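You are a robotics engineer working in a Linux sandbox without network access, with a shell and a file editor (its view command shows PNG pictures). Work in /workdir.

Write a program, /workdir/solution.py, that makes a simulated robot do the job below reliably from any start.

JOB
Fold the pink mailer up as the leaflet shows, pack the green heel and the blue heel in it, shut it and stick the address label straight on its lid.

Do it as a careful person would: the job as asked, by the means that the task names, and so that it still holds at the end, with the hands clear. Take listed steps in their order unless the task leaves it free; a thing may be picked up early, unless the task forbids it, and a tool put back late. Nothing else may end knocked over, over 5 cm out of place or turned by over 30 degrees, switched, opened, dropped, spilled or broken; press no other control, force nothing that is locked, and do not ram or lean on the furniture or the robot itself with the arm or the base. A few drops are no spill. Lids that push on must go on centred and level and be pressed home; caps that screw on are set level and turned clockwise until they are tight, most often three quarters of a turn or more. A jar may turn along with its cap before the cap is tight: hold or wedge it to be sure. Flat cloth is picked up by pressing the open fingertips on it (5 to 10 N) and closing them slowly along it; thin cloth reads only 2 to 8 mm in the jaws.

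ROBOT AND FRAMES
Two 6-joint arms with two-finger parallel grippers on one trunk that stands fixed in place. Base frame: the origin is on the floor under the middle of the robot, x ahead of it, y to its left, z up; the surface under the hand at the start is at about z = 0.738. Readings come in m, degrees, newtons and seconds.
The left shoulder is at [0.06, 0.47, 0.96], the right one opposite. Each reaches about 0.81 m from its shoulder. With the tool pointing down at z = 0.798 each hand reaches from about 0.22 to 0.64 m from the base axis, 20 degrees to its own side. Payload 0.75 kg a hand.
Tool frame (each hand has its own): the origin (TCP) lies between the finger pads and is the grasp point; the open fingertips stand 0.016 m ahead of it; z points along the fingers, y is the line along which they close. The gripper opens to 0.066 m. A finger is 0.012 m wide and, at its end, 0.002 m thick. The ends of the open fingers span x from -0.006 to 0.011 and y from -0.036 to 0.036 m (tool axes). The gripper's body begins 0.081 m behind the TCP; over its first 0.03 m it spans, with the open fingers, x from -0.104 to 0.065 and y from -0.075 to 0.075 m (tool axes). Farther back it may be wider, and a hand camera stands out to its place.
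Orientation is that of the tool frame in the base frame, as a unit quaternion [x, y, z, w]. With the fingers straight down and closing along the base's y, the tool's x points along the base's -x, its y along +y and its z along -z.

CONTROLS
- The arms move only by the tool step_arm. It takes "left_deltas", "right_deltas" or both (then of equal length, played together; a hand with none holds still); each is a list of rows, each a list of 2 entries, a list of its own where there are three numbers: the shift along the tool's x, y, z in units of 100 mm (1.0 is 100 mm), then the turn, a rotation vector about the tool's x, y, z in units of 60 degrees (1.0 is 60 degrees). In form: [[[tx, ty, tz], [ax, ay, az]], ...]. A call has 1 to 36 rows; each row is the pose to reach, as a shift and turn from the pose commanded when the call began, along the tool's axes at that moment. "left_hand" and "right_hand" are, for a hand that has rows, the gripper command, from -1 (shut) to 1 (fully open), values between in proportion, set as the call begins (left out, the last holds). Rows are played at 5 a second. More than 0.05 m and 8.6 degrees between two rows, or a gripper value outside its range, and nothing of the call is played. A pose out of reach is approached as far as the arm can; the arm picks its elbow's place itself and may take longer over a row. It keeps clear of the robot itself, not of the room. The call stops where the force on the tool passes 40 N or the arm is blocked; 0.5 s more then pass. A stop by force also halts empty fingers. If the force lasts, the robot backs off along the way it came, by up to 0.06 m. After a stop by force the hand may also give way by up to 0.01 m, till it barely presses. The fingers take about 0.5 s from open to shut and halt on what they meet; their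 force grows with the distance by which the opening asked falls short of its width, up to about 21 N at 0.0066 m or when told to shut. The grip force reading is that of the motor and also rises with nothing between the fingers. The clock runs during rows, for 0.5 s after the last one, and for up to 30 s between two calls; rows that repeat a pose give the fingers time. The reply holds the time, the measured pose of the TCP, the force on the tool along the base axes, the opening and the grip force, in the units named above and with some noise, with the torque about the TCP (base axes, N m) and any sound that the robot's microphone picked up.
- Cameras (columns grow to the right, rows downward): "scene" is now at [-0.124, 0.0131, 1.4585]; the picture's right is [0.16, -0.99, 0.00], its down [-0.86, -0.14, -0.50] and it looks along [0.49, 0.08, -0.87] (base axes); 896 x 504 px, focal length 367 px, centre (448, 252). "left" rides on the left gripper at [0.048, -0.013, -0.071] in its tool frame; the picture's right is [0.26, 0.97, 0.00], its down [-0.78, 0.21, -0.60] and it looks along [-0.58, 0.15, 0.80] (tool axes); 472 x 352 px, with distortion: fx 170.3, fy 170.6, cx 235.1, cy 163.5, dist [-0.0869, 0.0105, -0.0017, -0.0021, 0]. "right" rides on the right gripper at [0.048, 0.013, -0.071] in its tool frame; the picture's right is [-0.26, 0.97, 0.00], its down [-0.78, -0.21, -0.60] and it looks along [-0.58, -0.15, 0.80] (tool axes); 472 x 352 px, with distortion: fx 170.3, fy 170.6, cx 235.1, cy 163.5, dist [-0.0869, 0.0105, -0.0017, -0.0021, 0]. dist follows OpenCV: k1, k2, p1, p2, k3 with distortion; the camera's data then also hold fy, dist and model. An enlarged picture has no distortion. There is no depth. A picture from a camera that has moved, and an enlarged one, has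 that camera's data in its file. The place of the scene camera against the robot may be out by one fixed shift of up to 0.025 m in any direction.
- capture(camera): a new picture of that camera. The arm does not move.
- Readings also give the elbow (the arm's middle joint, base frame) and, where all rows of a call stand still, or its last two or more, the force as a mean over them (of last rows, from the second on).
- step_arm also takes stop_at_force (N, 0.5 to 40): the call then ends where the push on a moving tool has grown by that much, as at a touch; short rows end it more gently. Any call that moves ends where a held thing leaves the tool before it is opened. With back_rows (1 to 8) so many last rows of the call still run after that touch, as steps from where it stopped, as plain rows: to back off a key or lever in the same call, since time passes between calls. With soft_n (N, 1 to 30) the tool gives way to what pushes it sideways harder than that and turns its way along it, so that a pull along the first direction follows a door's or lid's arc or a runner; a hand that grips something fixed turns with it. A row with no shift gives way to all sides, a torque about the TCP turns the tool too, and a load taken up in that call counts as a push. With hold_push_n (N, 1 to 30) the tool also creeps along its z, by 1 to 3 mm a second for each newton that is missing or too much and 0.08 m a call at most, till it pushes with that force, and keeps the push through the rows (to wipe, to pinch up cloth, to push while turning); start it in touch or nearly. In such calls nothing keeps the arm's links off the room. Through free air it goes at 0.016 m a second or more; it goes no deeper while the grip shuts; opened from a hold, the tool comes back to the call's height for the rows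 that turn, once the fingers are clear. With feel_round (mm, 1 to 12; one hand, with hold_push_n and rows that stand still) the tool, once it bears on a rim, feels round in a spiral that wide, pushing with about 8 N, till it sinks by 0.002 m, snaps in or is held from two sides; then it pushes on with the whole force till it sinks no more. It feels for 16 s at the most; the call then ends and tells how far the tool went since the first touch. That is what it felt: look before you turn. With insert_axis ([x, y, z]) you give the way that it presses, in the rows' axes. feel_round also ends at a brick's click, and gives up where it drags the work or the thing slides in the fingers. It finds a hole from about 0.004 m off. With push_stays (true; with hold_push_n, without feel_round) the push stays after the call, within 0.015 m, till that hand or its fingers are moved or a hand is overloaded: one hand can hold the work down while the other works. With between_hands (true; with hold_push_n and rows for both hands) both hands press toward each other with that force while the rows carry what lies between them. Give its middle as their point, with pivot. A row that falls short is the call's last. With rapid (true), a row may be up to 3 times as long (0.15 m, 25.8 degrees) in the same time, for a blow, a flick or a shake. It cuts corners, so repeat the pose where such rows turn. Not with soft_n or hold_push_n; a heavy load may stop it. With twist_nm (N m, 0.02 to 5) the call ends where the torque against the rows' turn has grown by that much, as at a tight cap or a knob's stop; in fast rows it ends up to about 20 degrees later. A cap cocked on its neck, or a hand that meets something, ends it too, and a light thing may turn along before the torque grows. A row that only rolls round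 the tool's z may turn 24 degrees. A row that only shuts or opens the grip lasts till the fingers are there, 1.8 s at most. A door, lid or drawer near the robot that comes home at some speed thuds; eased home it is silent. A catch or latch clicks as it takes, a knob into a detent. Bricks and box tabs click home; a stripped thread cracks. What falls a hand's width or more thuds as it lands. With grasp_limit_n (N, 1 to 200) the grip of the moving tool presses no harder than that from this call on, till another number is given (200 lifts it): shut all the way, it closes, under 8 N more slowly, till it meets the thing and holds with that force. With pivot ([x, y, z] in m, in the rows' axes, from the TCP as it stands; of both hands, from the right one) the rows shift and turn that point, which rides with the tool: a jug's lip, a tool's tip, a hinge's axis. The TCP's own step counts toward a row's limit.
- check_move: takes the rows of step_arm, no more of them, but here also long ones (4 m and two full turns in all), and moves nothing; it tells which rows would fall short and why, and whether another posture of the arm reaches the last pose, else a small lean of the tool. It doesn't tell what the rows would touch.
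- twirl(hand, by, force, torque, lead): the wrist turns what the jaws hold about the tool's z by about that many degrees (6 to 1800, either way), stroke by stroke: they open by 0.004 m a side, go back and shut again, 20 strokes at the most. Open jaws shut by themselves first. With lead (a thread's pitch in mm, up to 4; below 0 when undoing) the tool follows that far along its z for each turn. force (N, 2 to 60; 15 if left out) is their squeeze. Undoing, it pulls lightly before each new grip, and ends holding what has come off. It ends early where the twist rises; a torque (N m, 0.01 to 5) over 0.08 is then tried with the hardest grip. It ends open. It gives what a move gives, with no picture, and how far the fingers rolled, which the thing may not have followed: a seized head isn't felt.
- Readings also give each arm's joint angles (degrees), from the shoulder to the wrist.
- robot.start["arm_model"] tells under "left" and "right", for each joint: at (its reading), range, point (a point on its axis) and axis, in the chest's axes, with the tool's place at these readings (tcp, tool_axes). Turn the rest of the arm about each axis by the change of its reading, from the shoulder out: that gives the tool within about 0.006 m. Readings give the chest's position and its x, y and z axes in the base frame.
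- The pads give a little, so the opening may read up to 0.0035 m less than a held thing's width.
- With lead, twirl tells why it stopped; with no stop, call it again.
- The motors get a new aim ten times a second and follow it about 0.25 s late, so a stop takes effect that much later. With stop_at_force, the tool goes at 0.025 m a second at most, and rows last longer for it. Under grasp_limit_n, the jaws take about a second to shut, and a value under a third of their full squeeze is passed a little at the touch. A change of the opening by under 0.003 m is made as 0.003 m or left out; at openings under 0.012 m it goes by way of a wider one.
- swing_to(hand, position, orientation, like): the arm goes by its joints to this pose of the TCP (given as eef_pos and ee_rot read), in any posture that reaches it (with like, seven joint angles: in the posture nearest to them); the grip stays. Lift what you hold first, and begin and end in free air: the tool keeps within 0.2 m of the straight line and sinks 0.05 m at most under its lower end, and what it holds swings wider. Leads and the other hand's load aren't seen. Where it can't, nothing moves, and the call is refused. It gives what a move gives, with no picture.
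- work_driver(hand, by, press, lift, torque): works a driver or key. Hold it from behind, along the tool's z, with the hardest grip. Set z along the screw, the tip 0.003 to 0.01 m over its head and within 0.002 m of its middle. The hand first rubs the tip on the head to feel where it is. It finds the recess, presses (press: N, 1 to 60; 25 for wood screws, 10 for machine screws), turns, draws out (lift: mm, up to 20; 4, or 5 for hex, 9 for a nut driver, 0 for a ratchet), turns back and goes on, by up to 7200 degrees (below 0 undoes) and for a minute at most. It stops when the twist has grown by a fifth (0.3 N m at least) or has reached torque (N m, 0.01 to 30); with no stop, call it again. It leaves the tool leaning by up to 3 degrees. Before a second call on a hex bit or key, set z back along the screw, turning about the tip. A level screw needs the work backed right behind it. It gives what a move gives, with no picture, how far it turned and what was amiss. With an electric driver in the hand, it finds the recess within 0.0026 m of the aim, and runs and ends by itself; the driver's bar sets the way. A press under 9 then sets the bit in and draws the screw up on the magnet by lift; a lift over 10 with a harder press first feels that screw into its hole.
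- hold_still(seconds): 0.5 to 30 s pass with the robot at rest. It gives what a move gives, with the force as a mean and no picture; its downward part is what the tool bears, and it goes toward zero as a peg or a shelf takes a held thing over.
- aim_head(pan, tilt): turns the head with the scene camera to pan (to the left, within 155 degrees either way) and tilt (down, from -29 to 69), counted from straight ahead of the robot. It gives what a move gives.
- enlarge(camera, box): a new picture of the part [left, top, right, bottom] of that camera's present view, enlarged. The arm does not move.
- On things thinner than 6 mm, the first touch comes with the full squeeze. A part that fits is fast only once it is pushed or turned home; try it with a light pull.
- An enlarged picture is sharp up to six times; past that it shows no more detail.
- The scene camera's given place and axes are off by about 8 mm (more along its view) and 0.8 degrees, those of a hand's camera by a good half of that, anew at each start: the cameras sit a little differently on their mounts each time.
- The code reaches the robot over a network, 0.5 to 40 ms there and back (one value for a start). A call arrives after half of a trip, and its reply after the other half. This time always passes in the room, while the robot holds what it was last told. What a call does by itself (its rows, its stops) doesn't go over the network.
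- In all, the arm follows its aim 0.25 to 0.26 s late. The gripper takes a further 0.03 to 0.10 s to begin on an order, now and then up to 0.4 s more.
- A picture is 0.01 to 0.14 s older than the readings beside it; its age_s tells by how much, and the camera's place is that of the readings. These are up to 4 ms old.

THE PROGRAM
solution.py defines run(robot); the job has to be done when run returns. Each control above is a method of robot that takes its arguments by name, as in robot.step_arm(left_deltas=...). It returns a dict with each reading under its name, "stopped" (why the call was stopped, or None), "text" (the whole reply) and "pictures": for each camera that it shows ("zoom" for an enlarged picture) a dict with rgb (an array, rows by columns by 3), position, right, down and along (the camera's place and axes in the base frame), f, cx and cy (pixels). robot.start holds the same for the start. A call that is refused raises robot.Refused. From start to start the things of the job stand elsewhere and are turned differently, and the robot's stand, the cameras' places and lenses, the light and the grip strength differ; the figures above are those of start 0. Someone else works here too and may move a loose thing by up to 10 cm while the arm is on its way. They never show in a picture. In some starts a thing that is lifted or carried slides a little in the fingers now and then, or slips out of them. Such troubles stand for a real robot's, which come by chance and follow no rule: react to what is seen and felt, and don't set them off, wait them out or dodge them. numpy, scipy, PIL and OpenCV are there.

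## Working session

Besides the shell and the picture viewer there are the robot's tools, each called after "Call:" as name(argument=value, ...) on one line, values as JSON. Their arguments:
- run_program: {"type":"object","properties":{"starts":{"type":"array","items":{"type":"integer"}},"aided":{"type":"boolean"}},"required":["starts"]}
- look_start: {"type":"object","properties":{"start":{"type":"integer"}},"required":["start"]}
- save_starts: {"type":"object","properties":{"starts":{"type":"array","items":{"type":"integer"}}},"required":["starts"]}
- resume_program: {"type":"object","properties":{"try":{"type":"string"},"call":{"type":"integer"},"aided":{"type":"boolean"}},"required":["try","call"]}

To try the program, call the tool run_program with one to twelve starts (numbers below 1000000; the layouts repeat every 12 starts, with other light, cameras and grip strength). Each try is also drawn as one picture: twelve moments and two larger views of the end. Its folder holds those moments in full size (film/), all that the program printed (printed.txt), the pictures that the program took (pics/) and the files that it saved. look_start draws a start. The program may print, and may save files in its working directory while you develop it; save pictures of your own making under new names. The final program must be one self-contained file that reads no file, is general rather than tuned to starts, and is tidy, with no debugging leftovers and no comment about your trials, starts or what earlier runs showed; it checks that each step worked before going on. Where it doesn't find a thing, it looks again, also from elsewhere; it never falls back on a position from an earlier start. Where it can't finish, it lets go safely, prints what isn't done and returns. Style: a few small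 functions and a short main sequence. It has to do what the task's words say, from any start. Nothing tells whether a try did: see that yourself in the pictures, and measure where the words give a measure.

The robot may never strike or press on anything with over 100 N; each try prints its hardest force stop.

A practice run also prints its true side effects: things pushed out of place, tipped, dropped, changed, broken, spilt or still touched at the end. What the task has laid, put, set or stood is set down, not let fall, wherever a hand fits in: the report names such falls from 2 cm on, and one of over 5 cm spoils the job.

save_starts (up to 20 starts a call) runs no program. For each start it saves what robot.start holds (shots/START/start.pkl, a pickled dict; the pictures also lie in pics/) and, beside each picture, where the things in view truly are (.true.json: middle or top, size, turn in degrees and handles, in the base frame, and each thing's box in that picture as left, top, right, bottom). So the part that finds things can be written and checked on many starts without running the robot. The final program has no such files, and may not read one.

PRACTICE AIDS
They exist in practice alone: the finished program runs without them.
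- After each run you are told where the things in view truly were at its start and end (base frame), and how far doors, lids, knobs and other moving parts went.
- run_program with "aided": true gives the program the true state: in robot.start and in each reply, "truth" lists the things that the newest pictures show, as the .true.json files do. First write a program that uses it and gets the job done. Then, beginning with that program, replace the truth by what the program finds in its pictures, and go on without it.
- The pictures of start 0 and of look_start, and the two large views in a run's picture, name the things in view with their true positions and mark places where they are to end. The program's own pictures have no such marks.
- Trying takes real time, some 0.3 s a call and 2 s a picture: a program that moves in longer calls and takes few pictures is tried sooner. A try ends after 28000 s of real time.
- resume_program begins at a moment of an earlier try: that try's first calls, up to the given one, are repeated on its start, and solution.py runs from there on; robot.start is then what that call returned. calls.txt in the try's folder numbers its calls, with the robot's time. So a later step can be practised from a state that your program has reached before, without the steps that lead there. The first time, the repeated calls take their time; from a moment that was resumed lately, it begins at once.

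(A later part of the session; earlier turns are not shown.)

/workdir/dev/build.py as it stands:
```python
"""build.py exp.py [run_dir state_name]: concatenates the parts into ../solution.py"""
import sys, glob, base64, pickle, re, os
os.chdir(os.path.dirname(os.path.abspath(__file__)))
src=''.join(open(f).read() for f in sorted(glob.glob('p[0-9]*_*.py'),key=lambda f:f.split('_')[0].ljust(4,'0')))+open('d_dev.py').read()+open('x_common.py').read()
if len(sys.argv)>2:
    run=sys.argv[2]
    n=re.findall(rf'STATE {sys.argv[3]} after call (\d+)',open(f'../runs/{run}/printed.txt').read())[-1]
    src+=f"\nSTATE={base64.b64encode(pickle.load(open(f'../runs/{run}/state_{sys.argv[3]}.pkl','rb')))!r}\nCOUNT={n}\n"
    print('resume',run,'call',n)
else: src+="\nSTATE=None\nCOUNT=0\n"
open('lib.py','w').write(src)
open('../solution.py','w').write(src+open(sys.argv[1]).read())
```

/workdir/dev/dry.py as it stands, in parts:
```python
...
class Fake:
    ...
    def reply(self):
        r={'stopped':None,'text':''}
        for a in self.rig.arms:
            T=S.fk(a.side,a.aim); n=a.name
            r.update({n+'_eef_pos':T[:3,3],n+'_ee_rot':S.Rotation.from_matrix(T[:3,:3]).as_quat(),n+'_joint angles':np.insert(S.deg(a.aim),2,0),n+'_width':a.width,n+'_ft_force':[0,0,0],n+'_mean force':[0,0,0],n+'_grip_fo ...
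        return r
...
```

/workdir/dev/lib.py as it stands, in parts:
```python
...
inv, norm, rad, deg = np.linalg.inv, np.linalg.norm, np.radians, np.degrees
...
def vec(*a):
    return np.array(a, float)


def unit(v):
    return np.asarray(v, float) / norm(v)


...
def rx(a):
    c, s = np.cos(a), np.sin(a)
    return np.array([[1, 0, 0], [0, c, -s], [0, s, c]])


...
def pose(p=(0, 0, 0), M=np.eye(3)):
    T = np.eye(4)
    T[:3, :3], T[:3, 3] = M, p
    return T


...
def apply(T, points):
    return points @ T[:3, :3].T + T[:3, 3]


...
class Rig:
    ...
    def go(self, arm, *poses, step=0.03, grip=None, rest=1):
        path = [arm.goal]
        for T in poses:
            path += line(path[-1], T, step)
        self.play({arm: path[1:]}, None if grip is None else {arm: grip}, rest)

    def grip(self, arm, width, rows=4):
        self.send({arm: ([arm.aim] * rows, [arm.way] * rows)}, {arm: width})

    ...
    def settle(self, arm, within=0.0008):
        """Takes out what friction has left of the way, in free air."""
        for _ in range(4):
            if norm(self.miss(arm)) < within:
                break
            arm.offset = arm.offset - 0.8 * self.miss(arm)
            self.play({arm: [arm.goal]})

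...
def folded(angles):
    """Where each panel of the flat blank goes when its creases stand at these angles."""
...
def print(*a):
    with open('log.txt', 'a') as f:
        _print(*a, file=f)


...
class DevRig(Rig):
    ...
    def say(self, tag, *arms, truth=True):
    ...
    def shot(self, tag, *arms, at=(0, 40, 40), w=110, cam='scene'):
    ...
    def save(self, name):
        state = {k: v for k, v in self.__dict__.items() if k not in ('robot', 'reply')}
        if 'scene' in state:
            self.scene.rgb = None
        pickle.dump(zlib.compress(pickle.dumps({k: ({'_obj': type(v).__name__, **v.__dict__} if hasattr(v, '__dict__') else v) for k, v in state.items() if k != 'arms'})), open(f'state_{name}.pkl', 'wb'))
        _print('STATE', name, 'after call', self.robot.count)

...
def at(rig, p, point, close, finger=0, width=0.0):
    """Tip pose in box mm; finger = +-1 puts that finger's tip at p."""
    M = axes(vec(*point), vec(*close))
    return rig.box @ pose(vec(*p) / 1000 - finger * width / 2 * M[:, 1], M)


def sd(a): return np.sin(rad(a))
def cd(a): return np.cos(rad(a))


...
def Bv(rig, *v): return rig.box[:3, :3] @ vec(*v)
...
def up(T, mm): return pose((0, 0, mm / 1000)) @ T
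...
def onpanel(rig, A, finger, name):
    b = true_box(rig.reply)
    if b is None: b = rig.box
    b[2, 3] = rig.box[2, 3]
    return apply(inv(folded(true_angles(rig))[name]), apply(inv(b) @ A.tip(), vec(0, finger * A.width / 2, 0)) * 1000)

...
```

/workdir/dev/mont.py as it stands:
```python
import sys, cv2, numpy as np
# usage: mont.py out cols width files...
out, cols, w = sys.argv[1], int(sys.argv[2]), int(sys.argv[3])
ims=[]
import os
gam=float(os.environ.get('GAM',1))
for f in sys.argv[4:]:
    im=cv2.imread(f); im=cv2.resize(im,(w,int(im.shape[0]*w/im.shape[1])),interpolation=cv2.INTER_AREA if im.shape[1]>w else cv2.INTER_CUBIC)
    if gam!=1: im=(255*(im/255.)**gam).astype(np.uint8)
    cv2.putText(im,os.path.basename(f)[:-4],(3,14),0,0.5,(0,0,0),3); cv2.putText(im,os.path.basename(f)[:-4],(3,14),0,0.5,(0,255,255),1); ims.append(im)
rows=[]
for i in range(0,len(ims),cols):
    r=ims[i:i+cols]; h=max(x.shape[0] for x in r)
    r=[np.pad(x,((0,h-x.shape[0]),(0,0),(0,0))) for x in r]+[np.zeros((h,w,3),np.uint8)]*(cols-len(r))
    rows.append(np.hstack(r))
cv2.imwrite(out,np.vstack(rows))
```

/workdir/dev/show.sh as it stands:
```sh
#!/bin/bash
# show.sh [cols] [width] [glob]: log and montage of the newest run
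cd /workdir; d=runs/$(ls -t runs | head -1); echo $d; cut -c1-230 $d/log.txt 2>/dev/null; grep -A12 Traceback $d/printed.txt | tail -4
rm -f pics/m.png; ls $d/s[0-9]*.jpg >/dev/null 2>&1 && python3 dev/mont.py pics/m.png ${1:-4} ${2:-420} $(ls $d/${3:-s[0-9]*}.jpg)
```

```bash
cd /workdir && dev/show.sh 3 480
```

```text
runs/023_start3
start | l at [-39.6 225.1 106.2] miss [ 0.4 -0.4  0.1] F [ -7.4 -10.9  -0.5] w65.8 |  | off [0. 0. 0.] -0.0
down on [-40.1 277.1   0.9] | l at [-39.9 244.9   6.6] miss [ 0.1 -0.6  0.6] F [2.7 3.8 4.2] w65.3 |  | off [0.1 0.  0. ] 0.0
in on [-40.2 275.7   0.9] | l at [-40.1 243.1   6.6] miss [-0.1  1.6  1.1] F [ 8.9 13.9 -3.5] w66.0 |  | off [0.1 0.  0. ] 0.0
push on [-40.3 275.5   0.9] | l at [-40.1 242.9   6.7] miss [-0.1  1.4  0.7] F [ 4.  11.1 -2.8] w66.0 |  | off [0.1 0.  0. ] 0.0
arc4 on [-40.  275.2   0.7] | l at [-40.9 241.6  23.2] miss [-0.9  1.8  1.9] F [ 6.3 13.7 -2.6] w66.0 | B2 L3 | off [ 0.6 -0.2  0. ] 0.3
arc10 on [-40.  275.3   0.6] | l at [-40.8 238.4  46.1] miss [-0.8  3.   2.4] F [ 5.9 15.3 -1.7] w66.0 | B5 L6 T2 | off [ 0.6 -0.3  0. ] 0.3
wait on [-40.  275.3   0.6] | l at [-40.8 238.4  46.1] miss [-0.8  3.   2.4] F [ 7.1 15.5 -0.7] w66.0 | B5 L6 T2 | off [ 0.6 -0.3  0. ] 0.3
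wait on [-40.2 275.4   0.5] | l at [-40.9 238.3  46.1] miss [-0.9  2.9  2.4] F [ 6.3 15.1 -0.6] w66.0 | B5 L6 T2 | off [ 0.6 -0.6  0. ] 0.3
wait on [-40.2 275.5   0.5] | l at [-40.9 238.3  46.1] miss [-0.9  2.9  2.4] F [ 6.  14.5 -2. ] w66.0 | B5 L6 T2 | off [ 0.6 -0.7  0. ] 0.3
wait on [-40.2 275.5   0.5] | l at [-40.9 238.3  46.1] miss [-0.9  2.9  2.4] F [ 5.7 15.2 -0.8] w66.0 | B5 L6 T2 | off [ 0.6 -0.7  0. ] 0.3
wait on [-40.2 275.5   0.5] | l at [-40.9 238.2  46.1] miss [-0.9  2.8  2.4] F [ 6.3 15.4 -1. ] w66.0 | B5 L6 T2 | off [ 0.6 -0.7  0. ] 0.3
arc14 on [-40.1 275.6   0.6] | l at [-41.2 234.2  62.2] miss [-1.2  1.9  3.6] F [ 3.8 12.5 -1.3] w66.0 | B7 L9 T3 | off [ 0.6 -0.8  0. ] 0.4
arc18 on [-39.9 275.6   0.2] | l at [-41.4 230.1  75.1] miss [-1.4  1.8  1.9] F [ 5.5 15.3 -1. ] w66.0 | B9 L11 T4 | off [ 0.6 -1.   0. ] 0.5
arc22 on [-39.9 275.5   0.1] | l at [-41.5 224.4  89.2] miss [-1.5  1.2  1.7] F [ 6.9 15.4 -0.4] w66.0 | B12 L13 T5 | off [ 0.6 -1.   0. ] 0.5
arc26 on [-34.8 247.4  95. ] | l at [-36.5 212.2 102.1] miss [ 3.5 -4.8  0.8] F [4.9 7.4 0. ] w65.8 | T1 | off [ 0.6 -0.9  0. ] 0.5
arc30 on [-36.2 240.4 105.3] | l at [-37.7 205.1 112.4] miss [ 2.3 -4.9 -2.3] F [ 7.5  9.9 -0.1] w65.8 | T1 | off [ 0.6 -0.9  0. ] 0.5
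```

```bash
cd /workdir/dev
cat > e10.py <<'EOF'

@guarded
def run(rig, L, R):
    n = vec(0, 1, 0); e = 80
    sp = lambda p, w=0.066, e=e: at(rig, p, -n * cd(e) - vec(0, 0, sd(e)), n, 1, w)
    x = -30
    P = vec(x, 274, 0.3); c = vec(0, 220, 1.5)
    rig.shot(f'start', L, at=(0, 200, 30), w=45)
    tell = lambda t: rig.say(f'{t} on {onpanel(rig, L, 1, ("tuck", 0))}', L)
    rig.go(L, sp(P + 4 * n + (0, 0, 5))); rig.settle(L)
    rig.go(L, sp(P + 4 * n), step=0.002, rest=0)
    rig.go(L, sp(P - (0, 0, 0.5)), step=0.002, rest=0)
    L.push = -3 * Bv(rig, *n) + (0, 0, -2); rig.go(L, sp(P), rest=1); tell('push')
    for a in (10, 25, 45, 65, 80):
        M = rx(rad(a)); L.push = -3 * Bv(rig, *(M @ n))
        rig.go(L, sp(c + M @ (P - c - n * 1)), step=0.004, rest=0); tell(f'arc{a}')
    L.push = np.zeros(3)
    rig.go(L, up(L.goal, 8), sp((x, 275, 55)), sp((x, 275, 24))); rig.shot('free', L, at=(0, 200, 30), w=45)
    rig.go(L, *[sp((x, 221 + 54 * cd(a), 54 * sd(a) - 8)) for a in (38, 50, 62, 74, 82)], sp((x, 225, 30)), step=0.008); tell('behind')
    G = at(rig, (x, 226, 30), (0, -cd(e), -sd(e)), n)
    rig.go(L, G, grip=0, step=0.011, rest=4); rig.shot('pinch', L, at=(0, 200, 30), w=45); print(rig.reply.get('left_grip_force'))
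    rig.save('b')
    def carry(b, t, slack=2):
        T = folded({('back', 0): b, ('tuck', 0): t})['tuck', 0]
        h = unit(folded({('back', 0): b})['back', 0][:3, 1])
        return at(rig, apply(T, vec(x, 249, 1.5)) + slack * h, -T[:3, 1], -T[:3, 2])
    for b, t in ((5, 75), (15, 65), (30, 52), (50, 35), (70, 20), (90, 10), (110, 5)):
        rig.go(L, carry(b, t), step=0.012, rest=0)
        (rig.shot if b in (30, 70, 110) else lambda *a, **k: rig.say(*a))(f'carry{b}', L, at=(0, 100, 100))
    rig.grip(L, 0.04); rig.go(L, L.goal @ pose((0, 0, -0.045)), pose(Bv(rig, -.15, 0, .05)) @ L.goal); rig.shot('free', at=(0, 100, 100))
    rig.save('c')
EOF
python3 build.py e10.py 022_start3 a && python3 dry.py
```

```text
resume 022_start3 call 113
STATE b after call 128
STATE c after call 141
dry ok, s 33.6
```

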